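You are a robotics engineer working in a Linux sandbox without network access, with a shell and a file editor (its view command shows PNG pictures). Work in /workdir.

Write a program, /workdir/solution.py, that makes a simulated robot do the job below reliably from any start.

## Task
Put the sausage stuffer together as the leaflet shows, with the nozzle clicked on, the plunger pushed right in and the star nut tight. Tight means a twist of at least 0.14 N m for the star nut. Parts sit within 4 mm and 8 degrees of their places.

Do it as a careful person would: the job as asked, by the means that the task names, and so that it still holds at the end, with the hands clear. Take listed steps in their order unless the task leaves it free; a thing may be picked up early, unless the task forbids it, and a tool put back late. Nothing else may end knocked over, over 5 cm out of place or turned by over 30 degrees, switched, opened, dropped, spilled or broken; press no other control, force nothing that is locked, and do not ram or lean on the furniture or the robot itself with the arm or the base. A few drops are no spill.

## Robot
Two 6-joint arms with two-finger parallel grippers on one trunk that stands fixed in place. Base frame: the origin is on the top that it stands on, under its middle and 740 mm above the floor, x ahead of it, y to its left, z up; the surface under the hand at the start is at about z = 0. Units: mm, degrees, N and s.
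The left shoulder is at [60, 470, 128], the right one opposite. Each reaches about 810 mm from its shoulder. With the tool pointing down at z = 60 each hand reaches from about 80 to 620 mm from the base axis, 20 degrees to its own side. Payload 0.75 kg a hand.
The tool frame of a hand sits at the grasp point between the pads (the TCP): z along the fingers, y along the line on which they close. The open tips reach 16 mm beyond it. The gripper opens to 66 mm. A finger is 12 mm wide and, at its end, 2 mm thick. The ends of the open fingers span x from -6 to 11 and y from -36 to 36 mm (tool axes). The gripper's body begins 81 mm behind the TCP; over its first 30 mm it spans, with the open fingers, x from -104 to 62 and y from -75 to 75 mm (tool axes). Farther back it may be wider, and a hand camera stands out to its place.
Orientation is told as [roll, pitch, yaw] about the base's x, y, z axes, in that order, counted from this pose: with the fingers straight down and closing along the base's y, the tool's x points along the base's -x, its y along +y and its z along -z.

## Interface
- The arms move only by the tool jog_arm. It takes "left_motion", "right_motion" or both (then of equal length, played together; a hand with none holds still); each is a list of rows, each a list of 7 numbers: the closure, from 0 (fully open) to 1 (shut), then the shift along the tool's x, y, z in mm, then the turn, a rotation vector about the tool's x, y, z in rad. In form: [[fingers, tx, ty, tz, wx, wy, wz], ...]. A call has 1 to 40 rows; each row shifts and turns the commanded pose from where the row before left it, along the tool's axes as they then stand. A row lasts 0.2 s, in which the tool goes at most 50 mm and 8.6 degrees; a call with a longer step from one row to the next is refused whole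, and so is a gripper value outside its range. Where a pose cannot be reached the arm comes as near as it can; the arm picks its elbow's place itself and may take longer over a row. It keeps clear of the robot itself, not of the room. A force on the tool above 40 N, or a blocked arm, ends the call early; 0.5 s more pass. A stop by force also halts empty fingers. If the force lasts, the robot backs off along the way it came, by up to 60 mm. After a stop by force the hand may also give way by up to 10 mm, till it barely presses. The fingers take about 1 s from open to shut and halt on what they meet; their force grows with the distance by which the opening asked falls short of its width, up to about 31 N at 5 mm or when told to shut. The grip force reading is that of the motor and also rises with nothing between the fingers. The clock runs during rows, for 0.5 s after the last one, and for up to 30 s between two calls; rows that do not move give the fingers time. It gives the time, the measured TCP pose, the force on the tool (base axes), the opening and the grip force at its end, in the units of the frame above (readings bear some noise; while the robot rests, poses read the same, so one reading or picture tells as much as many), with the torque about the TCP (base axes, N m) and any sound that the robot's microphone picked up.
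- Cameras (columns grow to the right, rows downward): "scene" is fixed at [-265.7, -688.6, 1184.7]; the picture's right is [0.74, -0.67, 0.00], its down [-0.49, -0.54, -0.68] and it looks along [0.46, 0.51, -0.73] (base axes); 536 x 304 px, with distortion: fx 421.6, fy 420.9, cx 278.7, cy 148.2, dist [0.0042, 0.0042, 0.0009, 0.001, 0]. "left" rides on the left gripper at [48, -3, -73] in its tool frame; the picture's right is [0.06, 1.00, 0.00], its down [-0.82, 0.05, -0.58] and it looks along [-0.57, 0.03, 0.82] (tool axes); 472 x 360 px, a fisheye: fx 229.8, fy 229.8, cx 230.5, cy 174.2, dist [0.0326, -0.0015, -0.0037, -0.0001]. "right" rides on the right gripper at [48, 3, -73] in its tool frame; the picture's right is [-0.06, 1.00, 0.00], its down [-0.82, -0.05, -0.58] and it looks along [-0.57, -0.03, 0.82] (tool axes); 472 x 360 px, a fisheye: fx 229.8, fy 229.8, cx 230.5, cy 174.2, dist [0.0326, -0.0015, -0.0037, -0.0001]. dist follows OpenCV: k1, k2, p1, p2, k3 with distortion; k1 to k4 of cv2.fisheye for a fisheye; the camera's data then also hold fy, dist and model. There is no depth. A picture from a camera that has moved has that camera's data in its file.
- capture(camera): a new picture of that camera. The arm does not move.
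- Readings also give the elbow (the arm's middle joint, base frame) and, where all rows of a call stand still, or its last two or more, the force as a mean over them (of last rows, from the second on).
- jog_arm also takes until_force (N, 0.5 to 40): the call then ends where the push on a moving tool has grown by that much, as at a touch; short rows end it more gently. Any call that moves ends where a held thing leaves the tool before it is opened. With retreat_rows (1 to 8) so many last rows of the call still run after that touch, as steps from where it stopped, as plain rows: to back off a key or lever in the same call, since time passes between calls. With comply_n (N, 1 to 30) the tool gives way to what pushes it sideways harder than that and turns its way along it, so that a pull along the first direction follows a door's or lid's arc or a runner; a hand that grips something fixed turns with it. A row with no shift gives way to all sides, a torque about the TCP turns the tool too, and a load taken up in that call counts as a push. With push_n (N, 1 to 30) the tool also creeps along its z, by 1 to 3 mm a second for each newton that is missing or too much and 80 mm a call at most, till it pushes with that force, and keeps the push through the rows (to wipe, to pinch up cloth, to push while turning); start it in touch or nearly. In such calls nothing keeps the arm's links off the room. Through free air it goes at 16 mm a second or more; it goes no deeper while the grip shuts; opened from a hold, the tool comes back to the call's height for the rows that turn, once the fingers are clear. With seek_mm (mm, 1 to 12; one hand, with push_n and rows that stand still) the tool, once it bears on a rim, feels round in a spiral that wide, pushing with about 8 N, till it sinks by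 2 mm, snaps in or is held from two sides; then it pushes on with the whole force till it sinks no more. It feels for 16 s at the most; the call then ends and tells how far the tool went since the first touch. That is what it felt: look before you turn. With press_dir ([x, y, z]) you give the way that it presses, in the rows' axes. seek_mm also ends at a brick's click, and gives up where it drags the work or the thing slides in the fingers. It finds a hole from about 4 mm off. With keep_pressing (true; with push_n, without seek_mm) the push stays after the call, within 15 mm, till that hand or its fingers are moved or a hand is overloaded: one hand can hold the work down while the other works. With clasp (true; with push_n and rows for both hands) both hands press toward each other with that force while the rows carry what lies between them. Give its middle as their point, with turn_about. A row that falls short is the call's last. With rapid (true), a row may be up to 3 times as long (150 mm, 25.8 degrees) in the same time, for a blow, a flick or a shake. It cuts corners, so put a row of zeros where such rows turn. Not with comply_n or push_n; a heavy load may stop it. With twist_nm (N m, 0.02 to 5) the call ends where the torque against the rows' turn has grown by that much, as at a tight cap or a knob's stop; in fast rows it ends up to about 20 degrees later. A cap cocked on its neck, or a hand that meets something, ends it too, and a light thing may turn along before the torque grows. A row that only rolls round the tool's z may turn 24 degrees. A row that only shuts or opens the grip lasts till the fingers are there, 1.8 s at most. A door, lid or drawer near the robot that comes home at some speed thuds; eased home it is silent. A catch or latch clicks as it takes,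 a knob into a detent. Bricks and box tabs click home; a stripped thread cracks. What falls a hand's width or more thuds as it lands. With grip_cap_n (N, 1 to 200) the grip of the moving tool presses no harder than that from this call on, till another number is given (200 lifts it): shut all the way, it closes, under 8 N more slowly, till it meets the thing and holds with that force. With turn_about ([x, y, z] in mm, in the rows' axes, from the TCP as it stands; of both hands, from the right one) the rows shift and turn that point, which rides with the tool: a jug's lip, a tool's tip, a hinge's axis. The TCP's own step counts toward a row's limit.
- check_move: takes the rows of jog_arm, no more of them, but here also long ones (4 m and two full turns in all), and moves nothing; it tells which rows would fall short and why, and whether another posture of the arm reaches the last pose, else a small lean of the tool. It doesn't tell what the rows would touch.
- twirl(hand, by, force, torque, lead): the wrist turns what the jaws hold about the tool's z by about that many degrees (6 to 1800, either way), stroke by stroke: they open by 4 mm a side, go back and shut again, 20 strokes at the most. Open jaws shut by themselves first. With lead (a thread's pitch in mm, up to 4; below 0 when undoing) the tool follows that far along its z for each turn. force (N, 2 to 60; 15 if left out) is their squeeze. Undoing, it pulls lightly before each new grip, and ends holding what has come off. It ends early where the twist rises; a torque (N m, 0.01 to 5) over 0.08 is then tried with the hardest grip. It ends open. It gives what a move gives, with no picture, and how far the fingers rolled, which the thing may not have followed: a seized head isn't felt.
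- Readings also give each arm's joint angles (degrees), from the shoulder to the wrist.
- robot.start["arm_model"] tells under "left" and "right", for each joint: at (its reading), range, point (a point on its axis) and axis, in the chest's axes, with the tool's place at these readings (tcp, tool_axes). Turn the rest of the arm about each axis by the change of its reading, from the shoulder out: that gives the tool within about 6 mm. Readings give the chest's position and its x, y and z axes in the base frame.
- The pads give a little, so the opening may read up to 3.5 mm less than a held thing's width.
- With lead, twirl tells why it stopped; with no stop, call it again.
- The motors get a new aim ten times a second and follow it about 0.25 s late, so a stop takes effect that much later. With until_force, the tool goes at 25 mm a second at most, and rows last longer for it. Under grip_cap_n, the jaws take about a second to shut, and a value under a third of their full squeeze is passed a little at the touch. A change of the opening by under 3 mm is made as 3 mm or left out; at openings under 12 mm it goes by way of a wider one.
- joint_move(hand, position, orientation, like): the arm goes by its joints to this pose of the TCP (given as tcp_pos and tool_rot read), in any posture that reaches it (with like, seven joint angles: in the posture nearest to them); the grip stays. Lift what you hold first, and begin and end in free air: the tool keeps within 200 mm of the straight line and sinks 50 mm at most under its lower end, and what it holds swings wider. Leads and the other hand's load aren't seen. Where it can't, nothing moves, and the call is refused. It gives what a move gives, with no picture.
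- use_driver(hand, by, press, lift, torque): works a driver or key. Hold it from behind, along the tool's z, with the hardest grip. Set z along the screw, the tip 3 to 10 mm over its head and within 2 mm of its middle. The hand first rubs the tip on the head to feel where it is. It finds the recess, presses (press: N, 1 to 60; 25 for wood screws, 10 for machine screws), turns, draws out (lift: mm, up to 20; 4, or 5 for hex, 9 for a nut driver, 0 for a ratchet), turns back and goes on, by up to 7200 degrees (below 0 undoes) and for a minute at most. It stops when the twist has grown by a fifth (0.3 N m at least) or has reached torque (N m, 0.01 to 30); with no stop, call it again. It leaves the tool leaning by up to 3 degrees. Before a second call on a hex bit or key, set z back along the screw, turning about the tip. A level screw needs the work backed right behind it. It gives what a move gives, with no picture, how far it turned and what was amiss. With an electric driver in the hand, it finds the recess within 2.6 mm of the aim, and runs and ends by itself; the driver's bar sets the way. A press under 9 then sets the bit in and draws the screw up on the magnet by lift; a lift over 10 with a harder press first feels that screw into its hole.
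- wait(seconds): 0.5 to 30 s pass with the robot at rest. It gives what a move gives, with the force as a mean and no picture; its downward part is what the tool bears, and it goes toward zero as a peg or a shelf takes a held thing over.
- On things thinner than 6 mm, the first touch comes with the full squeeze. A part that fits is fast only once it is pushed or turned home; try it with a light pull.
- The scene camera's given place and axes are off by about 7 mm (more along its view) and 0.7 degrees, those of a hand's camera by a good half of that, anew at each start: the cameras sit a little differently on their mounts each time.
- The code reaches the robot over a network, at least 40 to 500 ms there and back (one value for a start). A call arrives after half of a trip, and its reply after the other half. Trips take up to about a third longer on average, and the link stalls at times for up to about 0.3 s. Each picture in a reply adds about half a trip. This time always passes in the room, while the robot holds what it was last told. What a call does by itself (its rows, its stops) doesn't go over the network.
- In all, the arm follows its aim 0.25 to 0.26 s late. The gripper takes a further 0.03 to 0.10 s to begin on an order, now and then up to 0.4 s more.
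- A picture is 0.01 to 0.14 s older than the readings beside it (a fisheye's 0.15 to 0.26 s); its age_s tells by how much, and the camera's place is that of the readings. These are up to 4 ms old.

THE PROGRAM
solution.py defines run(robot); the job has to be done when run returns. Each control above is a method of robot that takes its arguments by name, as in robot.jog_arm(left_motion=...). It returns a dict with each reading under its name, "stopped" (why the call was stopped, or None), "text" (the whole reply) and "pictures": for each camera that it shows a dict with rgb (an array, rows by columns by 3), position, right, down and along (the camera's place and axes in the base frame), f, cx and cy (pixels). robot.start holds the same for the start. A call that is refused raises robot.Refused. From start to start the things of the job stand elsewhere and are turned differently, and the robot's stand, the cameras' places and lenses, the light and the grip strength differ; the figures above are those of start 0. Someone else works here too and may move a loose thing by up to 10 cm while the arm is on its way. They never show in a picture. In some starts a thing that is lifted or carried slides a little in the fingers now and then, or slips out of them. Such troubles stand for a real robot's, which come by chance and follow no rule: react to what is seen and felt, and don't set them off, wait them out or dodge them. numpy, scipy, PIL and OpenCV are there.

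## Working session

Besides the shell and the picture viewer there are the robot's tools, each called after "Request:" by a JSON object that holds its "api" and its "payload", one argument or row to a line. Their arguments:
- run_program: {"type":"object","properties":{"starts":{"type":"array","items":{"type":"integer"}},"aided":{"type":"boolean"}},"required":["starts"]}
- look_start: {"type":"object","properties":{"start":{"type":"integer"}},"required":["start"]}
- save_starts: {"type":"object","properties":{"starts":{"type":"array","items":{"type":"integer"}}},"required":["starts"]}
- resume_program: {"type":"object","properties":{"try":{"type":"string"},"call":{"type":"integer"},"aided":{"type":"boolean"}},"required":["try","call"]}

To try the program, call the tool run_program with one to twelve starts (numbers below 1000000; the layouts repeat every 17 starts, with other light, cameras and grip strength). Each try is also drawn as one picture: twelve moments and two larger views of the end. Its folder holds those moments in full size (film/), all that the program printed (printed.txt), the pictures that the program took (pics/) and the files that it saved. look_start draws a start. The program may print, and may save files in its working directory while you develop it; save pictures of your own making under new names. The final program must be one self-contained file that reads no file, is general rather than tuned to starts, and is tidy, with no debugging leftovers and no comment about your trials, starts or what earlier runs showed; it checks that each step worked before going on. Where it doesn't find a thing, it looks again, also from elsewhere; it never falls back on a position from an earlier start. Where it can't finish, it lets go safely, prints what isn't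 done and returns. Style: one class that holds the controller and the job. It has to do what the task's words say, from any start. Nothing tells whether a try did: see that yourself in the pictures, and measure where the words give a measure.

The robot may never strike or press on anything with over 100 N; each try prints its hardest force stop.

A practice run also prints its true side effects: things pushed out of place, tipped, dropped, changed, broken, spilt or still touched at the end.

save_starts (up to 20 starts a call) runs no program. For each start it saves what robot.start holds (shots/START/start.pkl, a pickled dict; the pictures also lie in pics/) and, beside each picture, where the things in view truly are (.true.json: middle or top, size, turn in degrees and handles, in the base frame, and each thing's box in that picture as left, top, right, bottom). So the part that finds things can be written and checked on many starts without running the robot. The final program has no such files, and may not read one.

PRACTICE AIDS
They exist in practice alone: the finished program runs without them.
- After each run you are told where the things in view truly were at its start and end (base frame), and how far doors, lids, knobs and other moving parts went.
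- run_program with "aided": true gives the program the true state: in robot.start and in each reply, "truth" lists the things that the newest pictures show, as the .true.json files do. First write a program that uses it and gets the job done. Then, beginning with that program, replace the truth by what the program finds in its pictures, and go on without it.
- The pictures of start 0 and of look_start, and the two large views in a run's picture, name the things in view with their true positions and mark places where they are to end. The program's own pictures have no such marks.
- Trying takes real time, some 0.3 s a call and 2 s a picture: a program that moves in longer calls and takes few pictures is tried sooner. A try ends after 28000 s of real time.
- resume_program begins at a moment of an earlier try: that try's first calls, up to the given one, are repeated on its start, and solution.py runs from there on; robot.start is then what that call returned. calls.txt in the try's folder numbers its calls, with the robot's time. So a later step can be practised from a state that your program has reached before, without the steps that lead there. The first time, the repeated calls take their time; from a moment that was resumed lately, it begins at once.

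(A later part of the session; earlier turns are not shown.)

```bash
cd /workdir; cat src/f_look.py src/g_hand.py src/h_job.py
```

```text
    # ------------------------------------------------------------ looking

    def hiders(self, but=None):
        """The things that stand in known places, as (shape, pose) pairs."""
        return [(SHAPES[name], pose) for name, pose in self.places.items() if name != but]

    def loads(self):
        """What the hands hold, as (shape, pose) pairs."""
        return [(SHAPES[arm.load], self.tool(hand) @ arm.grip) for hand, arm in self.arms.items() if arm.load]

    def hand_shapes(self, hand):
        tool, half = self.tool(hand), self.reading[hand + "_grip_width"] / 2
        return [(FINGERS[side], tool @ shift(y=side * half)) for side in (1, -1)]

    def camera_model(self, view):
        """The camera's pose by the calibration, and how the calibration's numbers move it."""
        arm = self.arms[view.hand]
        tool, twists = chain(view.hand, view.joints + arm.offsets)
        pose = tool @ inv(chain(view.hand, view.joints)[0]) @ view.read @ arm.mount
        effect = np.zeros((6, 30))
        first = 0 if view.hand == "left" else 12
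        effect[:, first:first + 12] = np.c_[adjoint(inv(pose)) @ twists, np.eye(6)]
        effect[:, 24:] = -adjoint(inv(pose) @ self.places.get("base", np.eye(4)))
        return pose, effect

    def calibrate(self):
        """Fits the joints' offsets, the cameras' mounts and the base's pose to all sightings of the base."""
        prior = np.linalg.inv(UNCALIBRATED)
        for round_ in range(4):
            base = self.places["base"]
            level = shift(*base[:2, 3], BASE_HEIGHT) @ turn(Z, heading(base[:, 0]))
            state = np.r_[np.concatenate([np.r_[np.radians(arm.offsets), untwist(arm.mount)] for arm in self.arms.values()]),
                          untwist(inv(level) @ base)]
            information, pull = prior.copy(), -prior @ state
            for view in self.sightings:
                pose, effect = self.camera_model(view)
                miss = untwist(inv(pose) @ base @ view.from_base)
                weight = view.certainty / (1 + (round_ > 0) * miss @ view.certainty @ miss / 20)
                information, pull = information + effect.T @ weight @ effect, pull + effect.T @ weight @ miss
            step = np.linalg.solve(information, pull)
            for arm, part in zip(self.arms.values(), step[:24].reshape(2, 12)):
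                arm.offsets, arm.mount = arm.offsets + np.degrees(part[:6]), arm.mount @ twist(part[6:])
            self.places["base"] = base @ twist(step[24:])
        self.doubt = np.linalg.inv(information)

    def camera_seat(self, view):
        """How a camera sits off its nominal place on the hand, told by where it first sees the fingertips."""
        arm = self.arms[view.hand]
        if arm.askew is None:
            view.pose, view.slack = inv(chain(view.hand, view.joints)[0]) @ view.read, np.zeros((6, 6))
            found = match(fingertips(self.reading[view.hand + "_grip_width"]), np.eye(4), [view], [], spread(4, 0.2))
            self.note("fingers", found.support, dd(found.pose))
            if found.support < 0.55:
                return np.eye(4)
            arm.askew, view.edge_maps = inv(view.pose) @ inv(found.pose) @ view.pose, None
        return arm.askew

    def snap(self, hand):
        """A picture from a hand at rest, with its camera's pose by the calibration."""
        self.reading = self.robot.wait(seconds=0.5)
        self.arms[hand].bias = np.eye(4)
        view = make_view(self.robot.capture(camera=hand)["pictures"][hand])
        view.hand, view.joints = hand, self.joints(hand)
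        view.read = view.read @ self.camera_seat(view)
        view.pose, effect = self.camera_model(view)
        view.slack = effect @ self.doubt @ effect.T + WOBBLE
        for body, pose in self.hand_shapes(hand) + self.hand_shapes(OTHER[hand]) + [(GRIPPER_BODY, self.tool(OTHER[hand]))]:
            block_out(view, body, pose, 4)
        return view

    def sight_base(self, view, learn=True):
        """Corrects a view's pose by the base's edges in it, and tells whether they were found."""
        base, slack = self.places["base"], view.slack
        carry = adjoint(inv(base) @ view.pose)
        view.slack = np.zeros((6, 6))
        found = match(SHAPES["base"], base, [view], self.hiders("base") + self.loads(), carry @ slack @ carry.T * 2)
        view.slack = slack
        self.note('base', view, found)
        if found.support < 0.5 or found.weight < 40:
            return False
        information = carry.T @ found.information @ carry
        view.from_base = inv(found.pose) @ view.pose
        view.certainty = np.linalg.inv(np.eye(6) + information @ WOBBLE) @ information
        view.slack = np.linalg.inv(information + np.linalg.inv(slack)) + spread(0.2, 0.05)
        if learn:
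            self.sightings.append(Record(**{key: vars(view)[key] for key in ("hand", "joints", "read", "from_base", "certainty")}))
            self.calibrate()
        view.pose = self.places["base"] @ view.from_base
        return True

    def viewpoint(self, hand, target, distance, yaw=None, slant=30.0, roll=0.0):
        """The reachable, clear tool pose that comes nearest to the wanted view of a point."""
        radial = heading(target - SHOULDER[hand])
        yaw = radial if yaw is None else yaw
        options = sorted(itertools.product(range(-180, 180, 15), range(0, 61, 10), (1.0, 1.2, 1.45, 1.8)),
                         key=lambda o: abs(o[0]) / 40 + abs(o[1] - slant) / 20 + (o[2] - 1) * 5)
        for swing, lean, farther in options:
            pose = looking_at(target, distance * farther, yaw + swing, lean, roll)
            if joint_room(hand, pose) > 4 and self.clearance(hand, pose, OPENING) > 30:
                return pose
        raise RuntimeError("there is no way to look at a place")

    def look(self, hand, target, distance, yaw=None, slant=30.0, roll=0.0):
        """Goes to see a point, and takes a picture."""
        self.travel(hand, self.viewpoint(hand, np.array(target, float), distance, yaw, slant, roll))
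        view = self.snap(hand)
        if "base" in self.places:
            self.sight_base(view)
        return view

    def find_base(self):
        """Finds the base and the leaflet, and calibrates each arm by looking at the base from many sides."""
        views = []
        for hand in SIDE:
            self.park(hand)
        for hand, spot, yaw in (("left", (430, 60), -25), ("right", (430, 0), 25), ("left", (450, 220), 0), ("right", (450, -160), 0)):
            view = self.look(hand, (*spot, 0), 370, yaw, 30)
            found = search("base", BASE_HEIGHT, [view], [])
            if found and found.support > 0.6 and found.weight > 100:
                self.places["base"] = found.pose
                view.slack = WOBBLE
                self.sight_base(view)
                break
            self.park(hand)
        else:
            raise RuntimeError("the base was not found")
        for hand in (hand, OTHER[hand]):
            for along, distance, swing, slant, roll in ((0, 330, 0, 40, 0), (40, 280, -45, 30, 0), (70, 240, 40, 35, 15), (90, 220, 0, 15, -20),
                                                        (60, 240, 10, 55, 20), (70, 220, -25, 45, -25), (50, 250, 60, 20, 0)):
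                target = apply(self.places["base"], (-SIDE[hand] * along, -10, 40))
                views.append(self.look(hand, target, distance, heading(target - SHOULDER[hand]) + SIDE[hand] * (swing + 20), slant, roll))
            self.park(hand)
        found = search("leaflet", 0, views, self.hiders())
        if found:
            self.places["leaflet"] = found.pose

    def locate(self, name):
        """Searches for a part: first where it was seen last, then all over the table."""
        last = self.places.pop(name, None)
        spots = [("left", (200, 190)), ("left", (230, 400)), ("left", (470, 340)), ("right", (220, -90)), ("right", (460, -270))]
        if last is not None:
            spots.sort(key=lambda spot: np.linalg.norm(spot[1] - last[:2, 3]))
            spots.insert(0, (spots[0][0], last[:2, 3]))
        for hand, spot in spots:
            self.park(OTHER[hand])
            view = self.look(hand, (*spot, 0), 330, slant=20)
            found = search(name, PARTS[name].height, [view], self.hiders())
            if found:
                self.places[name] = found.pose
                return
        raise RuntimeError(f"the {name} was not found")

    def survey(self):
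        views = []
        for hand, spots in (("right", ((220, -90), (460, -270))), ("left", ((470, 340), (230, 400), (200, 190)))):
            self.park(OTHER[hand])
            views += [self.look(hand, (*spot, 0), 330, slant=20) for spot in spots]
        for name, part in PARTS.items():
            found = search(name, part.height, views, self.hiders())
            if found:
                self.places[name] = found.pose
                self.note(name, found.pose[:3, 3], heading(found.pose[:, 0]), found.support)

    # ------------------------------------------------------------ taking and holding

    def fingers(self, hand, width, **options):
        """Opens or shuts the grip to this width."""
        arm = self.arms[hand]
        arm.closure = 1 - width / OPENING
        self.reading = self.robot.jog_arm(**{hand + "_motion": [[arm.closure, 0, 0, 0, 0, 0, 0]] * 3}, **options)

    def strain(self, hand, pose):
        """How ill a tool pose suits the arm: near a joint's limit or full stretch it moves less well."""
        room = joint_room(hand, pose)
        return np.inf if room < 3 else (max(0, 12 - room) / 8) ** 2 + (max(0, 70 - joints_for(hand, pose)[2]) / 22) ** 2

    def plan_grip(self, name, hand, goals):
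        """The best way for a hand to take a part and bring it to these poses.

        Gives the cost, the tool's pose in the part's axes and the roll about the part's axis with which it is taken.
        """
        part, place, options = PARTS[name], self.places[name], []
        for spot, yaw, lean, roll in itertools.product(part.spots, part.yaws, range(-10, 41, 5), range(-30, 31, 5)):
            hold = holding(spot, yaw, lean, part.depth)
            take = place @ turn(X, roll) @ hold
            cost = abs(spot - part.spots[0]) / 20 + ((lean - part.lean) / 15) ** 2 + (roll / (15 if part.round else 6)) ** 2
            cost += max(self.strain(hand, pose) for pose in (take, shift(z=60) @ take))
            options.append((cost + max(self.strain(hand, goal @ hold) for goal in goals), take, hold))
        options.sort(key=lambda option: option[0])
        for cost, take, hold in options[:60]:
            if cost < np.inf and self.clearance(hand, take, part.gape, name) > -4:
                return Record(cost=cost, hold=hold, take=inv(place) @ take)
        return None

    def spot(self, name, hand, doubt):
        """Measures where a lying part is, from where the hand stands. Tells whether it was there."""
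        view = self.snap(hand)
        found = recognise(name, self.places[name], view, self.hiders(name), doubt)
        self.note("spot", view, found, name)
        if found.merit:
            self.places[name] = found.pose
        return found.merit > 0

    def pick(self, name, hand, goals):
        """Takes a part and lifts it. Tells whether the hand holds it."""
        part, arm = PARTS[name], self.arms[hand]
        plan = self.plan_grip(name, hand, goals)
        self.note("plan", plan.cost, dd(plan.hold), dd(plan.take))
        self.park(OTHER[hand])
        self.fingers(hand, OPENING)
        self.travel(hand, shift(z=80) @ self.places[name] @ plan.take)
        if not self.spot(name, hand, spread((6, 5, 5), (0.1 if part.round else 3, 2, 3))):
            return False
        self.fingers(hand, part.gape)
        for height in (38, 0):
            goal = shift(z=height) @ self.places[name] @ plan.take
            self.glide(hand, goal, speed=15)
            self.settle(hand, goal, TIP, (1.0, 1.5))
            if not self.spot(name, hand, spread(2, (0.1 if part.round else 1.5, 1, 1))):
                self.glide(hand, shift(z=80 - height) @ self.tool(hand), speed=15)
                return False
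        self.settle(hand, self.places[name] @ plan.take, TIP, (1.2, 1.0))
        self.fingers(hand, 0)
        self.note("shut", self.reading[hand + "_grip_width"], self.reading[hand + "_finger_force"], dd(inv(self.places[name] @ plan.take) @ self.tool(hand)))
        arm.load, arm.grip = name, inv(self.tool(hand)) @ self.places.pop(name) @ inv(plan.hold @ inv(plan.take))
        self.glide(hand, shift(z=60) @ self.tool(hand), speed=15)
        return self.gauge(hand)

    def gauge(self, hand, view=None):
        """Measures how the held part sits in the fingers. Tells whether it is still there."""
        arm = self.arms[hand]
        view = view or self.snap(hand)
        part = PARTS[arm.load]
        found = recognise(arm.load, self.tool(hand) @ arm.grip, view, [], spread((2.5, 1, 2.5), (0.1 if part.round else 2, 4, 1.5)))
        self.note("gauge", view, found, arm.load, self.reading[hand + "_grip_width"], dd(inv(self.tool(hand) @ arm.grip) @ found.pose))
        if found.support < 0.5 or abs(self.reading[hand + "_grip_width"] - part.width) > 5:
            return False
        arm.grip = inv(self.tool(hand)) @ found.pose
        return True

    def orient(self, hand, *names):
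        """Measures the hand and the named parts against the base, and the held part against the hand."""
        view = self.snap(hand)
        model = view.pose
        view.slack = view.slack + spread(1.5, 0.4)
        if not self.sight_base(view, learn=False):
            raise RuntimeError("the base is out of sight")
        self.arms[hand].bias = view.pose @ inv(model)
        self.note("bias", dd(inv(self.tool(hand)) @ self.arms[hand].bias @ self.tool(hand)))
        if self.arms[hand].load and not self.gauge(hand, view):
            raise RuntimeError("the part has slipped")
        for name in names:
            found = recognise(name, self.places[name], view, self.hiders(name) + self.loads(), spread(1.5, (0.1, 0.7, 0.7)))
            self.note("part", view, found, name, dd(inv(self.places["base"]) @ found.pose))
            if found.support > 0.5:
                self.places[name] = found.pose
        return view

    def bring(self, hand, goal, point=(0, 0, 0), within=(0.7, 1.5)):
        """Brings a point of the held part to where it is in this pose."""
        grip = self.arms[hand].grip
        self.glide(hand, goal @ inv(grip), speed=10)
        self.settle(hand, goal @ inv(grip), apply(grip, point), within)
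        self.note("bring", dd(inv(goal) @ self.tool(hand) @ grip), self.reading[hand + "_force"])

    def held(self, hand, seat):
        """The held part's pose in the axes of its seat."""
        return inv(seat) @ self.tool(hand) @ self.arms[hand].grip

    def release(self, hand, width=OPENING):
        """Lets go of the held part and draws the hand up from it."""
        arm = self.arms[hand]
        self.places[arm.load], arm.load = self.tool(hand) @ arm.grip, None
        here = self.tool(hand)
        self.press(hand, here, TIP, np.zeros(3))
        self.fingers(hand, width)
        arm.touching = False
        self.glide(hand, shift(z=70) @ here, speed=12)

    # ------------------------------------------------------------ the job

    def seat(self, name):
        return self.places["base"] @ SEATS[name]

    def fit_barrel(self):
        """Lowers the barrel with its shoulder sliding down the front cradle, so that its collar passes outside."""
        hand, seat = "left", self.seat("barrel")
        arm, neck = self.arms[hand], (-57, 0, 0)
        assert self.pick("barrel", hand, [seat, shift(z=60) @ seat])
        self.mark("held")
        self.travel(hand, seat @ shift(5, 0, 62) @ inv(arm.grip))
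        self.orient(hand)
        self.bring(hand, seat @ shift(5, 0, 55), within=(1.5, 3))
        self.bring(hand, seat @ shift(2, 0, 30), neck)
        self.orient(hand)
        arm.touching = True
        self.glide(hand, seat @ shift(-2, 0, 29) @ inv(arm.grip), speed=5)
        self.note("down", dd(self.held(hand, seat)), self.reading[hand + "_force"])
        self.sink(hand, apply(arm.grip, neck), seat[2, 3] + 18, 4, -2 * seat[:3, 0])
        self.orient(hand)
        self.note("down", dd(self.held(hand, seat)), self.reading[hand + "_force"])
        self.glide(hand, seat @ shift(0, 0, 4) @ inv(arm.grip), speed=5)
        self.note("down", dd(self.held(hand, seat)), self.reading[hand + "_force"])
        self.sink(hand, apply(arm.grip, (0, 0, 0)), seat[2, 3] - 3, 4)
        self.orient(hand)
        self.note("down", dd(self.held(hand, seat)), self.reading[hand + "_force"])
        self.release(hand)
        self.orient(hand, "barrel")

    def fit_nozzle(self):
        hand, seat = "left", self.seat("nozzle")
        arm, mouth = self.arms[hand], (42.5, 0, 0)
        assert self.pick("nozzle", hand, [seat, seat @ shift(-30, 0, 30)])
        self.mark("nozzleheld")
        self.travel(hand, seat @ shift(-35, 0, 25) @ inv(arm.grip))
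        self.orient(hand, "barrel")
        self.bring(hand, seat @ shift(-26, 0, 0), mouth, (1, 1))
        self.orient(hand, "barrel")
        self.bring(hand, seat @ shift(-19, 0, 0), mouth, (0.9, 0.9))
        self.mark("nozzleat")
        arm.touching = True
        for force in (2, 4, 7, 10, 14, 18, 22, 26, 30):
            depth = self.held(hand, seat)[0, 3]
            self.press(hand, seat @ shift(min(depth + 2, 0)) @ inv(arm.grip), apply(arm.grip, mouth), force * seat[:3, 0] - force / 10 * Z)
            self.note("push", force, dd(self.held(hand, seat)), self.reading[hand + "_force"])
            if "heard: snap" in self.reading["text"]:
                break
        self.release(hand)
        self.orient(hand, "barrel", "nozzle")

    def slide(self, hand, seat, end, most):
        """Pushes the held part along its seat's x, down to `end` or till it stops under the force `most`."""
        arm, force = self.arms[hand], 2.0
        arm.touching = True
        while force <= most:
            before = self.held(hand, seat)[0, 3]
            if before < end + 3:
                return True
            self.press(hand, seat @ shift(max(before - 8, end)) @ inv(arm.grip), TIP, -force * seat[:3, 0] - Z)
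            self.note("slide", force, dd(self.held(hand, seat)), self.reading[hand + "_force"])
            force += 4.0 * (self.held(hand, seat)[0, 3] > before - 3)
        return False

    def fit_plunger(self):
        hand, seat = "right", self.seat("plunger")
        arm, entry = self.arms[hand], seat @ shift(127.6)
        assert self.pick("plunger", hand, [entry @ shift(z=50), entry @ shift(-55)])
        self.mark("plungerheld")
        self.travel(hand, entry @ shift(z=65) @ inv(arm.grip))
        self.orient(hand)
        self.bring(hand, entry @ shift(z=55), within=(1.5, 3))
        self.bring(hand, entry @ shift(z=20), (-68, 0, 0))
        self.orient(hand, "barrel")
        self.bring(hand, entry @ shift(z=18), (-68, 0, 0))
        self.sink(hand, apply(arm.grip, (-68, 0, 0)), seat[2, 3] + 8, 3)
        self.glide(hand, entry @ inv(arm.grip), speed=5)
        self.orient(hand, "barrel")
        self.note("down", dd(self.held(hand, entry)), self.reading[hand + "_force"])
        self.bring(hand, entry, (-108, 0, 0), (1.5, 1.5))
        spot = inv(arm.grip)[0, 3]
        self.slide(hand, seat, 85 - spot, 20)
        self.orient(hand, "barrel")
        self.note("in", dd(self.held(hand, seat)), self.reading[hand + "_force"])
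        self.release(hand, 44)
        self.mark("plungerhalf")
        self.orient(hand, "barrel", "plunger")
        hold = holding(96, 180, 25, 11)
        self.glide(hand, self.places["plunger"] @ shift(z=40) @ hold)
        self.orient(hand, "plunger")
        self.glide(hand, self.places["plunger"] @ hold, speed=12)
        self.settle(hand, self.places["plunger"] @ hold, TIP, (1.5, 2))
        self.fingers(hand, 0)
        arm.load, arm.grip = "plunger", inv(self.tool(hand)) @ self.places.pop("plunger")
        self.slide(hand, seat, -20, 20)
        self.release(hand, 44)
        self.orient(hand, "barrel", "plunger")
```

```bash
cd /workdir; cat tmp/dbg.py tmp/x3.py tmp/dev.py tmp/sv.py tmp/refit.py tmp/z5.py
```

```text
import pickle, time as _time, base64, zlib, traceback
np.set_printoptions(suppress=True,linewidth=200,precision=1)
def dd(T): return untwist(T)*[1,1,1,57.3,57.3,57.3]
import builtins
_out=open('dbg.txt','w')
def print(*a,**k): builtins.print(*[round(float(x),2) if isinstance(x,(float,np.floating)) else x for x in a],**k,file=_out); _out.flush()
class Proxy:
    def __init__(s,r): s._r=r; s.n=0; s.start=r.start; s.Refused=r.Refused; s.calls=[]
    def __getattr__(s,k):
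        f=getattr(s._r,k)
        def g(**a):
            r=f(**a); s.n+=1
            s.calls.append((s.n,k,a,{q:x for q,x in r.items() if q not in('pictures','truth')}))
            extra=[l for l in r['text'].split('\n') if not l.startswith(('time_s','left_','right_','chest','left joints','right joints'))]
            if (extra and k!='capture') or r['stopped']: print('   [%d] TEXT'%s.n,r['stopped'],extra)
            return r
        return g
class Dev(Assembler):
    log=[]
    def __init__(s,robot):
        super().__init__(Proxy(robot))
        if 'STATE' in globals():
            st=pickle.loads(zlib.decompress(base64.b64decode(STATE))); s.robot.n=st.pop('n'); vars(s).update(st)
            s.reading=s.robot._r.start
            if 'left_tcp_pos' not in s.reading: s.reading=st['reading']
    def mark(s,tag):
        st={k:v for k,v in vars(s).items() if k not in('robot',)}; st['n']=s.robot.n
        st['reading']={k:x for k,x in s.reading.items() if k not in('pictures','truth')}
        pickle.dump(st,open('state_%s.pkl'%tag,'wb')); print('MARK',tag,'call',s.robot.n,'t=%.0f'%s.reading['time_s'])
    def note(s,tag,view=None,found=None,*more):
        if isinstance(view,Record) and hasattr(view,'lens'):
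            name='base' if tag=='base' else more[0]
            view.fits=getattr(view,'fits',[])+[(name,inv(view.pose)@found.pose)]
            if tag=='base': print('  base#%d %s sup %.2f w %d'%(view.n,view.hand,found.support,found.weight),dd(inv(s.places['base'])@found.pose))
            else: print('  %s#%d sup %.2f w %d like %.2f'%(tag,view.n,found.support,found.weight,getattr(found,'likeness',-1)),found.pose[:3,3],'yaw %.1f pitch %.1f roll %.1f'%(heading(found.pose[:,0]),np.degrees(np.arcsin(found.pose[2,0])),np.degrees(np.arcsin(found.pose[2,1]))),*more)
        else: print('%.0fs [%d]'%(s.reading['time_s'],s.robot.n),tag,*[x for x in (view,found,*more) if x is not None])
    def snap(s,hand):
        v=super().snap(hand); v.n=len(s.log); v.reading={k:x for k,x in s.reading.items() if k!='pictures'}; v.places=dict(s.places)
        v.arms=pickle.loads(pickle.dumps(s.arms)); s.log.append(v); return v
    def dump(s):
        for v in s.log: v.colour=v.contrast=v.edge_maps=v.tones=None
        pickle.dump(dict(views=s.log,places=s.places,arms=s.arms,calls=s.robot.calls),open('log.pkl','wb'))
def run(robot):
    a=Dev(robot); t=_time.process_time()
    try: script(a)
    except Exception: print(traceback.format_exc()); builtins.print(traceback.format_exc()[-300:])
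    finally: a.dump(); print('cpu',_time.process_time()-t)
def views(a,h,name,c,specs):
    for yaw,sl,d in specs:
        try: v=a.look(h,apply(a.places[name],c),d,heading(a.places[name][:,0])+yaw,sl); v.tag=name
        except RuntimeError: pass
def script(a):
    a.find_base(); a.survey(); a.mark('survey')
    a.fit_barrel(); a.mark('barrel')
    a.fit_nozzle(); a.mark('nozzle')
    views(a,'left','nut',(0,0,0),((0,10,150),(60,45,140),(-60,45,140),(0,60,150),(120,55,150)))
    a.park('left')
    views(a,'right','lever',(-60,0,0),((180,20,160),(90,50,170),(-90,50,170),(0,20,170)))
    views(a,'right','lever',(40,0,0),((180,20,170),(90,55,190),(-90,55,190)))
    a.fit_plunger(); a.mark('plunger')
    views(a,'right','plunger',(100,0,20),((180,30,150),(90,50,150),(-90,50,150),(135,55,150)))
    a.park('right')
import sys,pickle,glob,time
sys.path.insert(0,'/workdir/tmp')
from mont import mont
ORDER=['a_geo','b_shape','c_things','c_vision','c_find','d_arm','e_motion','f_look','g_hand','h_job']
import os
for _f in ORDER:
    if os.path.exists(f'/workdir/src/{_f}.py') and _f<'e': exec(compile(open(f'/workdir/src/{_f}.py').read(),_f,'exec'))
exec(compile(''.join(open(f'/workdir/src/{_f}.py').read() for _f in ORDER if _f>='e' and os.path.exists(f'/workdir/src/{_f}.py')),'cls','exec'))
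np.set_printoptions(suppress=True,linewidth=200,precision=2)
def draw(view,items,s=2,gamma=.75,hiders=(),mask=True,crop=None):
    im=cv2.resize(np.ascontiguousarray(view.lens['rgb'][:,:,::-1]),None,fx=s,fy=s,interpolation=cv2.INTER_CUBIC)
    im=(255*(im/255.)**gamma).astype(np.uint8)
    if mask:
        b=cv2.resize(view.blocked,None,fx=s,fy=s,interpolation=cv2.INTER_NEAREST); im[(b-cv2.erode(b,np.ones((2,2))))>0]=(255,0,255)
    for k,(m,T) in enumerate(items):
        v=seen_edges(view,m,T,[it for j,it in enumerate(items) if j!=k]+list(hiders))
        for p in v.pixels: cv2.circle(im,tuple(np.round(((p+.5)*s-.5)*16).astype(int)),int(6+2*s),[(0,255,0),(255,255,0),(0,255,255),(255,128,0)][k%4],-1,cv2.LINE_AA,4)
    if crop is not None:
        c,r=crop; c=project(view,apply(inv(view.pose),c)); r=np.ones(2,int)*r
        x,y=np.clip(c,r,np.array([472,360])-r).astype(int); im=im[(y-r[1])*s:(y+r[1])*s,(x-r[0])*s:(x+r[0])*s]
    return np.ascontiguousarray(im[::-1,::-1])
def readpose(r,h): return frame(Rotation.from_euler('xyz',r[h+'_tool_rot'],degrees=True).as_matrix(),r[h+'_tcp_pos'])@turn(Y,180)
def dd(T): return untwist(T)*[1,1,1,57.3,57.3,57.3]
import json
NAMES={'stuffer barrel':'barrel','plunger':'plunger','stuffer lever':'lever','sausage nozzle':'nozzle','star nut':'nut','leaflet':'leaflet'}
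def truth_of(st):
    out={}
    for f in glob.glob(f'/workdir/shots/{st%17}/pics/*.true.json'):
        for t in json.load(open(f))['things']: out[NAMES.get(t['name'],t['name'])]=t
    return out
def load(path):
    d=pickle.load(open(path,'rb'))
    for v in d['views']:
        w=make_view(v.lens); v.colour,v.contrast=w.colour,w.contrast
    return d
HEIGHT=dict(barrel=42,nozzle=30,plunger=32,lever=10,nut=11,leaflet=0)
def rect(v,T,xs,ys,s=10,plane=None):
    eye=apply(inv(T),v.pose[:3,3]); 
    side=unit(np.cross(X,eye*[0,1,1])) if plane is None else plane
    gx,gy=np.meshgrid(np.arange(xs[0],xs[1],1/s),np.arange(ys[0],ys[1],1/s))
    P=gx[...,None]*X+gy[...,None]*side
    im=cv2.remap(np.ascontiguousarray(v.lens['rgb'][:,:,::-1]),project(v,apply(inv(v.pose)@T,P)).astype(np.float32),None,cv2.INTER_CUBIC)
    for x in range(int(np.ceil(xs[0]/5))*5,xs[1],5):
        c=int((x-xs[0])*s); im[:12 if x%10 else 22,c]=(0,0,255); im[-12:,c]=(0,0,255); im[::6,c]=(0,255,0)
        if x%10==0: cv2.putText(im,str(x),(c+2,32),0,.45,(0,0,255),1)
    for y in range(int(np.ceil(ys[0]/5))*5,ys[1],5):
        im[int((y-ys[0])*s),::6]=(0,255,0)
    cv2.putText(im,'eye %d %d'%(eye[0],np.hypot(*eye[1:])),(5,im.shape[0]-18),0,.5,(0,0,0),1)
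    return im
def ray(v,px,py,s=1,off=(0,0)):
    """ray (camera axes) of a pixel in the rotated, scaled viewer picture"""
    u=471-(off[0]+(px+.5)/s-.5); w=359-(off[1]+(py+.5)/s-.5); L=v.lens
    p=cv2.fisheye.undistortPoints(np.array([[[u,w]]],float),np.array([[L['f'],0,L['cx']],[0,L['fy'],L['cy']],[0,0,1]]),np.array(L['dist'][:4],float))[0,0]
    return unit(np.r_[p,1])
def hit(v,T,r,axis,val):
    C=inv(T)@v.pose; d=C[:3,:3]@r; return C[:3,3]+d*(val-C[axis,3])/d[axis]
# usage: sv.py run idx... ; draws logged views with their fits
exec(open('/workdir/tmp/dev.py').read())
a=sys.argv[1:]; s=2; cols=3; half=None
while a[0][0]=='-':
    if a[0]=='-s': s=int(a[1])
    if a[0]=='-c': cols=int(a[1])
    if a[0]=='-w': half=[int(x) for x in a[1].split(',')]
    a=a[2:]
ims=[]
for x in a:
    if 'start' in x: d=pickle.load(open(f'/workdir/runs/{x}/log.pkl','rb')); continue
    raw=x.endswith('r'); v=d['views'][int(x.rstrip('r'))]
    im=draw(v,[] if raw else [(SHAPES[n],v.pose@T) for n,T in dict(getattr(v,'fits',[])).items()],s,mask=not raw)
    if half: im=np.ascontiguousarray(im[half[1]*s:half[3]*s,half[0]*s:half[2]*s])
    cv2.putText(im,x,(5,18),0,.6,(0,255,255),2); ims.append(im)
mont(ims,'/workdir/tmp/a.png',min(cols,len(ims)))
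exec(open('/workdir/tmp/dev.py').read())
from scipy.spatial import cKDTree
def assoc(view,body,pose,hiders,reach):
    seen=seen_edges(view,body,pose,hiders)
    offsets = np.arange(-int(2.5 * reach) - 2, int(2.5 * reach) + 2.1, 0.5)
    lines = seen.pixels[:, None] + offsets[:, None] * seen.normals[:, None]
    aside = seen.normals[:, None, ::-1] * (1, -1)
    profiles = sum(sample(view.contrast, lines + k * aside) for k in (-1, 0, 1)) / 3
    steps = np.linalg.norm(profiles[:, 4:] - profiles[:, :-4], axis=2)
    before, middle, after = steps[:, :-2], steps[:, 1:-1], steps[:, 2:]
    peaks = (middle >= before) & (middle > after) & (sample(view.blocked, lines, 1)[:, 3:-3] == 0)
    places = offsets[3:-3] + 0.25 * np.clip((before - after) / np.minimum(before + after - 2 * middle, -1e-6), -1, 1)
    scores = peaks * strength(middle) * np.exp(-0.5 * (places / reach) ** 2)
    best = np.arange(len(scores)), scores.argmax(1)
    return seen,places[best],scores[best]*seen.weights
def refit(build,P,free,obs,reaches=(3,3,2,2,1.5,1.5,1,1,1,1),prior=spread(10,(5,5,5)),psig=2.):
    """obs: list of [view,pose,hiders]; per-view pose free"""
    P0=dict(P)
    for reach in reaches:
        body=build(Record(**P)); alts=[build(Record(**{**P,k:P[k]+.003})) for k in free]
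        n=len(free); H=np.eye(n)/psig**2; g=np.array([(P0[k]-P[k])/psig**2 for k in free]); back=[]; sup=[]
        for o in obs:
            view,pose,hid=o[:3]
            seen,r,w=assoc(view,body,pose,hid,reach); sup.append(w.sum()/seen.weights.sum()); w=w/(1.5*reach)**2
            sl=np.stack([((project(view,apply(seen.into,seen.points+.05*a))-seen.pixels)*seen.normals).sum(1)/.05 for a in (X,Y,Z)],1)
            Jp=np.c_[sl,np.cross(seen.points,sl)]; eye=inv(seen.into)[:3,3]; Js=[]
            for alt in alts:
                q=outline(alt,eye)[0]; d,i=cKDTree(q).query(seen.points); mv=(q[i]-seen.points)/.003*(d<.05)[:,None]; Js.append((mv*sl).sum(1))
            Js=np.array(Js).T.reshape(len(r),n)
            A=np.linalg.inv((Jp.T*w)@Jp+np.linalg.inv(o[3] if len(o)>3 else prior)); B=(Jp.T*w)@Js; b=(Jp.T*w)@r
            H+=(Js.T*w)@Js-B.T@A@B; g+=(Js.T*w)@r-B.T@A@b; back.append((A,B,b))
        dx=np.linalg.solve(H,g)
        for k,x in zip(free,dx): P[k]+=x
        for o,(A,B,b) in zip(obs,back): o[1]=o[1]@twist(A@(b-B@dx))
    sd=np.sqrt(np.diag(np.linalg.inv(H)))
    print(' '.join('%s=%.2f(%.2f)'%(k,P[k],s) for k,s in zip(free,sd))); print('support',np.array(sup))
    return P
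def show(build,P,obs,out='tmp/a.png',s=3,r=(100,100),cols=3):
    body=build(Record(**P)); mont([draw(o[0],[(body,o[1])],s,crop=(o[1][:3,3],r),hiders=o[2],mask=False) for o in obs],out,cols)
exec(open('/workdir/tmp/refit.py').read())
def barrel(p):
    return moved(joined(lathe((p.x0,0),(p.x0,p.r0),(p.x1,p.rs),(p.b0,p.rs),(p.b0,p.rb),(p.b1,p.rb),(p.b1,p.rn),(p.s0,p.rn),(p.s0,p.r1),(p.s1,p.R),(p.f0,p.R),(p.f1,p.RF),(p.f2,p.RF),(p.f2,p.R),(p.x9,p.R),(p.x9,0)),
      rim(circle(p.rh,20)+p.x0*Z,-Z),rim(circle(p.ri,60)+p.x9*Z,Z)),ALONG_X)
P=dict(x0=-78,r0=10,x1=-76.3,rs=11.9,b0=-63.5,b1=-61.5,rb=15,rn=12,s0=-52.2,r1=25.7,s1=-50,R=28,f0=46.5,f1=49.3,f2=52.3,RF=33,x9=78,rh=8,ri=25)
obs=[]
for run in('014_start0','014_start2'):
    d=load(f'/workdir/runs/{run}/log.pkl')
    for k in range(20,34):
        if k>=len(d['views']) or k in(29,31,32): continue
        v=d['views'][k]; T=v.pose@dict(v.fits)['barrel'] if k>24 else v.places['barrel']
        v.slack=np.zeros((6,6)); obs.append([v,fit(barrel(Record(**P)),T,[v],[],spread(2,(.1,1,1))).pose,[]])
refit(barrel,P,[k for k in P if k not in('x0','x9','ri','r0','x1')],obs)
print(np.array([o[1][:3,3] for o in obs]))
show(barrel,P,[obs[i] for i in (9,12,13,14,15,-1)],r=(105,130))
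```

```bash
cd /workdir; ls runs | tail -8; grep -v "base#\|bias" runs/016_start2/dbg.txt | cut -c1-210
```

```text
013_start9
014_start0
014_start2
015_start0
015_start2
016_start0
016_start2
016_start4
8s [5] fingers 0.71 [-3.7  1.6  4.   0.1 -0.4 -0.1]
55s [33] fingers 0.72 [ 1.7  1.5 -4.5  0.  -0.  -0.4]
118s [69] barrel [193.3 251.6  42.3] -59.54 0.69
118s [69] nozzle [328.6 399.4  32.9] -55.05 0.95
118s [69] plunger [280.  -96.2  30.8] -52.59 0.8
118s [69] lever [ 454.8 -231.1    5.8] -105.97 0.9
118s [69] nut [545.  391.2  17.6] -8.41 0.78
MARK survey call 69 t=118
118s [69] plan 0.72 [  3.5   0.    6.    0.  180.    0. ] [  3.5   0.    6.    0.  180.    0. ]
  spot#20 sup 0.73 w 195 like 0.74 [193.2 251.9  42.9] yaw -59.5 pitch -0.4 roll -0.0 barrel
  spot#21 sup 0.72 w 225 like 0.85 [193.2 251.8  42.9] yaw -59.4 pitch -0.3 roll -0.0 barrel
  spot#22 sup 0.69 w 210 like 0.90 [193.6 251.7  42.6] yaw -59.4 pitch -0.1 roll -0.0 barrel
144s [87] shut 54.9 23.9 [-0.3 -0.2  0.1  0.2  0.6  0.1]
  gauge#23 sup 0.75 w 214 like 0.92 [191.6 254.2 100.5] yaw -59.2 pitch -0.2 roll 0.1 barrel 54.9 [-0.2 -0.4 -0.1 -0.  -0.1  0.1]
MARK held call 90 t=147
  gauge#24 sup 0.75 w 215 like 0.97 [421.4 211.2 129.3] yaw -89.7 pitch -0.5 roll -1.0 barrel 54.9 [0.4 0.  0.6 0.  0.3 0.1]
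155s [96] bring [-0.2  0.6 -1.1 -0.6  0.4 -0.2] [3.7, -2.2, -3.5]
159s [101] bring [-0.1 -0.1  0.2 -0.2  0.1 -0.1] [-4.7, 3.6, -2.7]
  gauge#25 sup 0.79 w 225 like 0.95 [421.3 215.2  98.4] yaw -90.1 pitch -0.2 roll -0.2 barrel 54.9 [-0.   0.  -0.  -0.  -0.1 -0.1]
162s [104] down [ 0.2 -0.5 27.3 -0.   0.1  0.3] [6.3, -5.4, -2.8]
163s [105]   sink [ 0.6  1.2 -0.4] 0.41 [-0.6, 0.7, -2.0]
164s [106]   sink [ 0.7  1.2 -0.4] 0.82 [-2.5, 2.0, -2.3]
164s [107]   sink [-0.1  0.8 -4. ] 0.72 [-4.1, 2.7, -1.8]
165s [108]   sink [-0.4  1.  -7.4] 0.69 [-4.0, 0.6, -1.5]
166s [109]   sink [ 0.1  0.9 -8.4] 0.78 [-2.3, 0.2, -0.9]
167s [110]   sink [ -0.3   0.9 -11.5] 0.54 [-5.6, 1.9, -3.2]
  gauge#26 sup 0.78 w 222 like 0.97 [420.4 217.8  82.7] yaw -89.7 pitch -1.2 roll -1.4 barrel 54.9 [-0.1  0.3 -0.5 -0.  -0.  -0. ]
168s [112] down [-0.5 -0.7 14.7 -1.4  1.1  0.2] [-5.0, 2.2, -3.4]
170s [113] down [ 0.7  1.   4.9 -0.1  0.2  0.1] [4.5, -3.2, -1.2]
170s [114]   sink [ 0.   0.  -0.5] 0.4 [-3.6, 2.4, -4.0]
171s [115]   sink [-0.6 -0.1 -1.2] 0.68 [-4.5, 3.4, -2.5]
172s [116]   sink [-0.4 -0.1 -2.1] 0.89 [-1.7, 1.4, -0.7]
173s [117]   sink [-0.5 -0.1 -4. ] 1.1 [-1.6, 1.8, 3.5]
  gauge#27 sup 0.78 w 223 like 0.95 [421.6 216.7  69.1] yaw -89.7 pitch -0.4 roll -0.4 barrel 54.9 [-0.  -0.2  0.4 -0.  -0.1  0.1]
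174s [119] down [ 0.6  0.5  1.  -0.4  0.3  0.2] [-1.1, 2.6, 4.8]
  part#28 sup 0.79 w 210 like 0.90 [421.8 216.6  69. ] yaw -89.8 pitch 0.0 roll -0.4 barrel [-75.2 -16.5  66.2  -0.4  -0.1   0.2]
MARK barrel call 124 t=181
181s [124] plan 0.34 [ 23.8   0.   10.5   0.  165.    0. ] [ 23.8   0.9  10.5  -0.9 164.9  -7.2]
  spot#29 sup 0.97 w 58 like 1.00 [327.8 400.1  32.2] yaw -55.2 pitch -0.7 roll -0.0 nozzle
  spot#30 sup 0.97 w 79 like 1.00 [327.6 400.1  31.9] yaw -55.2 pitch -0.7 roll -0.0 nozzle
  spot#31 sup 0.95 w 97 like 1.00 [327.9 399.8  31.6] yaw -55.1 pitch -0.3 roll -0.0 nozzle
202s [143] shut 33.0 25.0 [ 0.7 -0.2  0.7  0.6  0.4 -0.3]
  gauge#32 sup 0.93 w 74 like 0.90 [326.3 398.9  89.4] yaw -55.9 pitch -0.3 roll -5.5 nozzle 33.0 [ 0.7 -0.2 -0.4  0.  -0.3 -0.5]
MARK nozzleheld call 146 t=205
  gauge#33 sup 0.90 w 72 like 0.92 [419.8 357.8  90.3] yaw -89.6 pitch 0.5 roll -0.4 nozzle 33.0 [ 0.2  0.1 -0.4 -0.  -0.9 -0.1]
  part#33 sup 0.78 w 97 like 0.68 [421.8 217.4  68.6] yaw -89.6 pitch -0.2 roll -0.4 barrel [-75.9 -16.5  65.8  -0.4   0.2   0.3]
211s [151] bring [ 0.2  1.  -0.1 -0.   0.1 -0.1] [-0.1, -0.7, 2.8]
  gauge#34 sup 0.90 w 73 like 0.93 [422.2 346.8  68. ] yaw -90.1 pitch -0.4 roll -0.1 nozzle 33.0 [ 0.2  0.2  0.1 -0.   0.3  0. ]
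  part#34 sup 0.75 w 148 like 0.69 [421.9 217.4  68.4] yaw -89.7 pitch -0.4 roll -0.4 barrel [-75.9 -16.4  65.6  -0.4   0.3   0.3]
218s [159] bring [-0.9  0.1  0.5 -0.2  0.1  0. ] [-2.2, 0.5, -0.9]
MARK nozzleat call 159 t=218
219s [160] push 2 [-14.7  -1.8   0.9  -0.3   0.   -0.5] [-1.7, 1.0, -0.5]
220s [161] push 4 [-11.2  -0.7   1.2   0.   -0.3  -0. ] [-5.1, 4.2, -2.0]
221s [162] push 7 [-6.4 -0.8  1.9  0.3 -0.3 -0.2] [-2.5, 6.4, -0.4]
223s [163] push 10 [-4.3 -0.8  1.7  0.3 -0.2 -0.1] [-7.2, 11.6, -0.4]
224s [164] push 14 [-3.1 -0.4  1.4  0.2 -0.2 -0.1] [-7.3, 16.1, -0.6]
   [165] TEXT None ['heard: snap']
225s [165] push 18 [ 0.5 -0.7  1.   0.1 -0.4  0.1] [-2.5, 17.0, -3.0]
  part#35 sup 0.76 w 117 like 0.69 [421.4 217.8  69.2] yaw -89.6 pitch -0.4 roll -0.4 barrel [-76.3 -16.9  66.4  -0.4   0.4   0.4]
  part#35 sup 0.94 w 62 like 1.00 [420.6 322.7  69.3] yaw -89.6 pitch 0.3 roll 0.0 nozzle [-181.2  -17.7   66.4    0.1   -0.4    0.3]
MARK nozzle call 170 t=233
344s [218] plan 1.48 [  15.4   -0.     6.7 -171.7    0.    54.1] [  15.4    0.     6.7 -171.7    0.    54.1]
  spot#48 sup 0.84 w 98 like 0.62 [279.5 -96.3  30. ] yaw -53.4 pitch -1.2 roll 0.1 plunger
  spot#49 sup 0.85 w 123 like 0.70 [278.9 -96.2  30. ] yaw -53.4 pitch -1.3 roll 0.1 plunger
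  spot#50 sup 0.80 w 109 like 0.68 [278.2 -95.7  30.5] yaw -53.4 pitch -1.0 roll -0.0 plunger
366s [238] shut 15.1 25.2 [-1.   0.2 -0.3 -0.5 -0.1 -0.1]
  gauge#51 sup 0.85 w 72 like 0.18 [278.1 -93.8  88.1] yaw -52.5 pitch -0.9 roll -0.7 plunger 15.1 [-2.4  1.7  0.  -0.5  0.   0.4]
MARK plungerheld call 241 t=369
  gauge#52 sup 0.83 w 69 like 0.44 [420.8  20.6 137.4] yaw -90.3 pitch 0.8 roll -0.1 plunger 15.1 [-0.1 -0.2  0.1  0.2 -0.3 -0.1]
376s [246] bring [-1.4  0.   0.5  0.   0.  -0.2] [1.1, 0.8, 1.9]
381s [251] bring [-0.6  0.4 -0.2 -0.3 -0.2  0.3] [-4.1, -3.2, -1.6]
  gauge#53 sup 0.80 w 65 like 0.52 [421.6  24.8  87.4] yaw -89.8 pitch -0.1 roll 0.2 plunger 15.1 [-0.7  0.1 -0.3  0.7 -0.1 -0.1]
  part#53 sup 0.00 w 0 like 0.00 [421.4 217.8  69.2] yaw -89.6 pitch -0.4 roll -0.4 barrel [-76.8 -16.8  66.4  -0.3   0.3   0.6]
387s [259] bring [ 0.4  0.2  0.3 -0.2 -0.2  0.3] [-0.9, -1.5, -1.4]
388s [260]   sink [0.6 0.7 1.1] 0.25 [2.5, 1.6, 0.6]
389s [261]   sink [ 0.7 -0.1 -0.1] 0.54 [-4.4, -4.0, -0.5]
390s [262]   sink [ 0.7 -0.  -0.7] 0.76 [-0.7, -0.6, 0.7]
390s [263]   sink [ 1.   0.3 -3.9] 0.66 [-2.3, -1.4, 0.5]
391s [264]   sink [ 0.   0.2 -7.7] 0.56 [-1.7, -1.7, 0.3]
392s [265]   sink [ 0.2  0.8 -7.9] 0.75 [1.1, 0.6, 1.5]
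393s [266]   sink [  0.3  -0.1 -11.6] 0.7 [-1.8, -2.7, -0.7]
  gauge#54 sup 0.78 w 65 like 0.50 [421.9  24.9  68.1] yaw -90.6 pitch -0.6 roll -0.5 plunger 15.1 [ 1.1 -0.1  0.1 -0.   0.3 -0. ]
  part#54 sup 0.75 w 40 like 0.00 [421.6 217.6  69.3] yaw -89.6 pitch -0.7 roll -0.4 barrel [-76.6 -16.6  66.6  -0.3   0.6   0.5]
395s [269] down [-1.5  1.4  0.3 -0.4  0.5 -0.5] [-0.5, -0.4, 2.2]
396s [270] bring [-1.2  0.5 -1.4  0.1 -0.  -0.2] [6.4, 6.6, -1.2]
398s [271] slide 2.0 [118.   -0.6   4.5   0.6   0.2  -0.3] [-4.8, -5.9, -1.8]
399s [272] slide 2.0 [114.5   2.3  -0.1   0.7  -0.6   0.3] [-7.9, -13.1, -0.8]
400s [273] slide 2.0 [113.7   2.8  -2.2   0.5  -0.8   0.4] [-8.8, -15.8, -1.5]
402s [274] slide 6.0 [112.6   2.6  -3.6   0.5  -1.    0.4] [-5.7, -14.3, -1.0]
403s [275] slide 10.0 [110.3   2.8  -3.1   0.7  -0.8   0.4] [-7.2, -17.8, -2.4]
404s [276] slide 14.0 [109.1   3.2  -5.2   0.5  -1.1   0.5] [-7.9, -23.0, -5.3]
405s [277] slide 18.0 [108.    3.5  -6.6   0.3  -1.2   0.6] [-5.5, -24.8, -4.7]
  gauge#55 sup 0.52 w 53 like 0.43 [423.3  39.4  56.2] yaw -90.8 pitch -4.2 roll 1.3 plunger 15.1 [-2.6 -1.5 -0.9  0.2  7.  -1.7]
  part#55 sup 0.64 w 45 like 0.00 [420.7 217.6  72.5] yaw -89.7 pitch 0.0 roll -0.4 barrel [-76.7 -17.5  69.8  -0.3  -0.1   0.5]
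406s [279] in [111.6   2.8 -11.5   1.4   4.1  -0.6] [-2.1, -18.2, -5.1]
MARK plungerhalf call 282 t=413
  part#56 sup 0.66 w 86 like 0.59 [421.8 216.5  68. ] yaw -89.9 pitch -0.9 roll -0.3 barrel [-75.5 -16.4  65.2  -0.2   0.8   0.3]
  part#56 sup 0.69 w 83 like 0.67 [420.7  39.4  65.2] yaw -90.4 pitch -4.9 roll 1.4 plunger [101.6 -17.   62.7   1.5   4.8  -0.3]
  part#57 sup 0.58 w 100 like 0.23 [419.4  39.   68.3] yaw -90.7 pitch -4.3 roll 1.4 plunger [102.  -18.4  65.8   1.5   4.2  -0.6]
426s [291] slide 2.0 [101.4  -3.2   2.6   0.1   0.3  -0. ] [-4.6, -5.7, -0.4]
427s [292] slide 2.0 [91.9 -3.4  1.9  0.1  0.2  0.1] [-3.9, -5.1, -0.5]
429s [293] slide 2.0 [82.5 -3.3  1.8  0.1  0.2  0. ] [-5.1, -5.3, -0.3]
430s [294] slide 2.0 [73.7 -3.6  1.5  0.1  0.2  0. ] [-5.8, -5.0, -1.6]
432s [295] slide 2.0 [64.6 -3.6  1.6  0.2  0.1  0. ] [-4.5, -5.9, -0.5]
433s [296] slide 2.0 [54.5 -3.5  1.2  0.2  0.1  0.2] [-5.4, -6.1, -0.3]
435s [297] slide 2.0 [45.4 -3.6  1.3  0.2  0.1  0.2] [-5.3, -6.1, -1.1]
437s [298] slide 2.0 [35.9 -3.4  1.4  0.2 -0.   0.2] [-6.0, -6.6, -1.2]
439s [299] slide 2.0 [25.9 -3.4  1.1  0.2 -0.   0.1] [-6.1, -6.7, -2.0]
441s [300] slide 2.0 [15.8 -3.2  0.9  0.2  0.1  0.3] [-6.3, -7.8, -0.3]
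443s [301] slide 2.0 [ 6.5 -2.9  0.9  0.3 -0.1  0.2] [-6.6, -8.1, -0.3]
445s [302] slide 2.0 [ 0.2 -3.4 -2.1 -0.1 -0.7  0.4] [-10.0, -14.4, 0.6]
447s [303] slide 2.0 [-1.3 -3.1 -8.  -0.7 -1.8  0.6] [-16.7, -25.3, 1.5]
448s [304] slide 6.0 [-4.4 -3.2 -8.1 -0.9 -1.8  0.6] [-15.0, -24.8, 0.9]
450s [305] slide 6.0 [-7.9 -3.  -8.1 -1.1 -1.7  0.5] [-14.7, -25.2, 0.0]
451s [306] slide 6.0 [-11.6  -2.9  -8.1  -1.1  -1.7   0.5] [-13.8, -24.6, -0.1]
453s [307] slide 6.0 [-14.2  -3.   -8.2  -1.1  -1.7   0.5] [-11.1, -19.9, 0.6]
454s [308] slide 10.0 [-17.5  -3.   -7.6  -0.6  -1.2   0.4] [-8.2, -19.7, -1.9]
  part#58 sup 0.58 w 108 like 0.72 [421.  215.3  68.6] yaw -89.8 pitch -1.0 roll -0.3 barrel [-74.3 -17.2  65.9  -0.2   0.9   0.4]
  part#58 sup 0.39 w 34 like 0.28 [420.8 168.1  61.7] yaw -89.9 pitch 0.5 roll -0.6 plunger [-27.1 -17.3  59.   -0.5  -0.5   0.3]
MARK plunger call 313 t=461
cpu 38.04
```

```bash
cd /workdir; grep -v "base#\|bias" runs/016_start4/dbg.txt | cut -c1-220; ls runs/016_start4
```

```text
10s [5] fingers 0.7 [-3.7 -2.3 -3.1 -0.2 -0.3  0. ]
63s [33] fingers 0.72 [-1.4  3.5  0.9  0.2 -0.   0.1]
142s [69] barrel [102.9 160.3  41.6] -67.02 0.62
142s [69] nozzle [195.  371.2  32.4] -87.48 0.83
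142s [69] plunger [ 126.8 -168.4   33.6] -117.57 0.84
142s [69] lever [ 397.9 -199.7    2.3] -174.38 0.92
142s [69] nut [376.3 304.2  10.8] -7.14 0.84
MARK survey call 69 t=142
142s [69] plan 2.93 [  2.3   0.    7.1   0.  170.    0. ] [  2.3   2.4   6.7  -2.6 167.6 -29.5]
  spot#20 sup 0.73 w 186 like 0.89 [102.7 161.1  41.8] yaw -67.9 pitch -0.0 roll 0.1 barrel
  spot#21 sup 0.73 w 226 like 0.80 [102.5 161.7  41.8] yaw -67.8 pitch -0.1 roll 0.1 barrel
  spot#22 sup 0.77 w 253 like 0.53 [102.7 161.5  41.6] yaw -67.8 pitch 0.0 roll 0.1 barrel
175s [88] shut 54.7 33.1 [ 1.  -0.6  1.4  0.1  0.2  0.2]
  gauge#23 sup 0.76 w 240 like 0.65 [105.3 164.4  98.4] yaw -67.6 pitch -0.4 roll -19.6 barrel 54.7 [ 0.4  0.3  0.4  0.  -0.2  0.3]
MARK held call 91 t=179
   [92] TEXT stopped in row 3 (left hand): the held thing left the tool; the commanded pose is now the measured one ['stopped in row 3 (left hand): the held thing left the tool; the commanded pose is now the measured one
  gauge#24 sup 0.28 w 36 like 0.02 [321.  121.6 131.7] yaw -95.3 pitch 4.9 roll -0.3 barrel 0.0 [-4.4  1.5  4.8 -0.1 -5.2 -6. ]
Traceback (most recent call last):
  File "solution.py", line 1176, in run
    try: script(a)
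         ~~~~~~^^^
  File "solution.py", line 1185, in script
    a.fit_barrel(); a.mark('barrel')
    ~~~~~~~~~~~~^^
  File "solution.py", line 1045, in fit_barrel
    self.orient(hand)
    ~~~~~~~~~~~^^^^^^
  File "solution.py", line 1004, in orient
    raise RuntimeError("the part has slipped")
RuntimeError: the part has slipped

cpu 22.18
calls.txt
dbg.txt
film
film.png
log.pkl
pics
printed.txt
solution.py
state_held.pkl
state_survey.pkl
```

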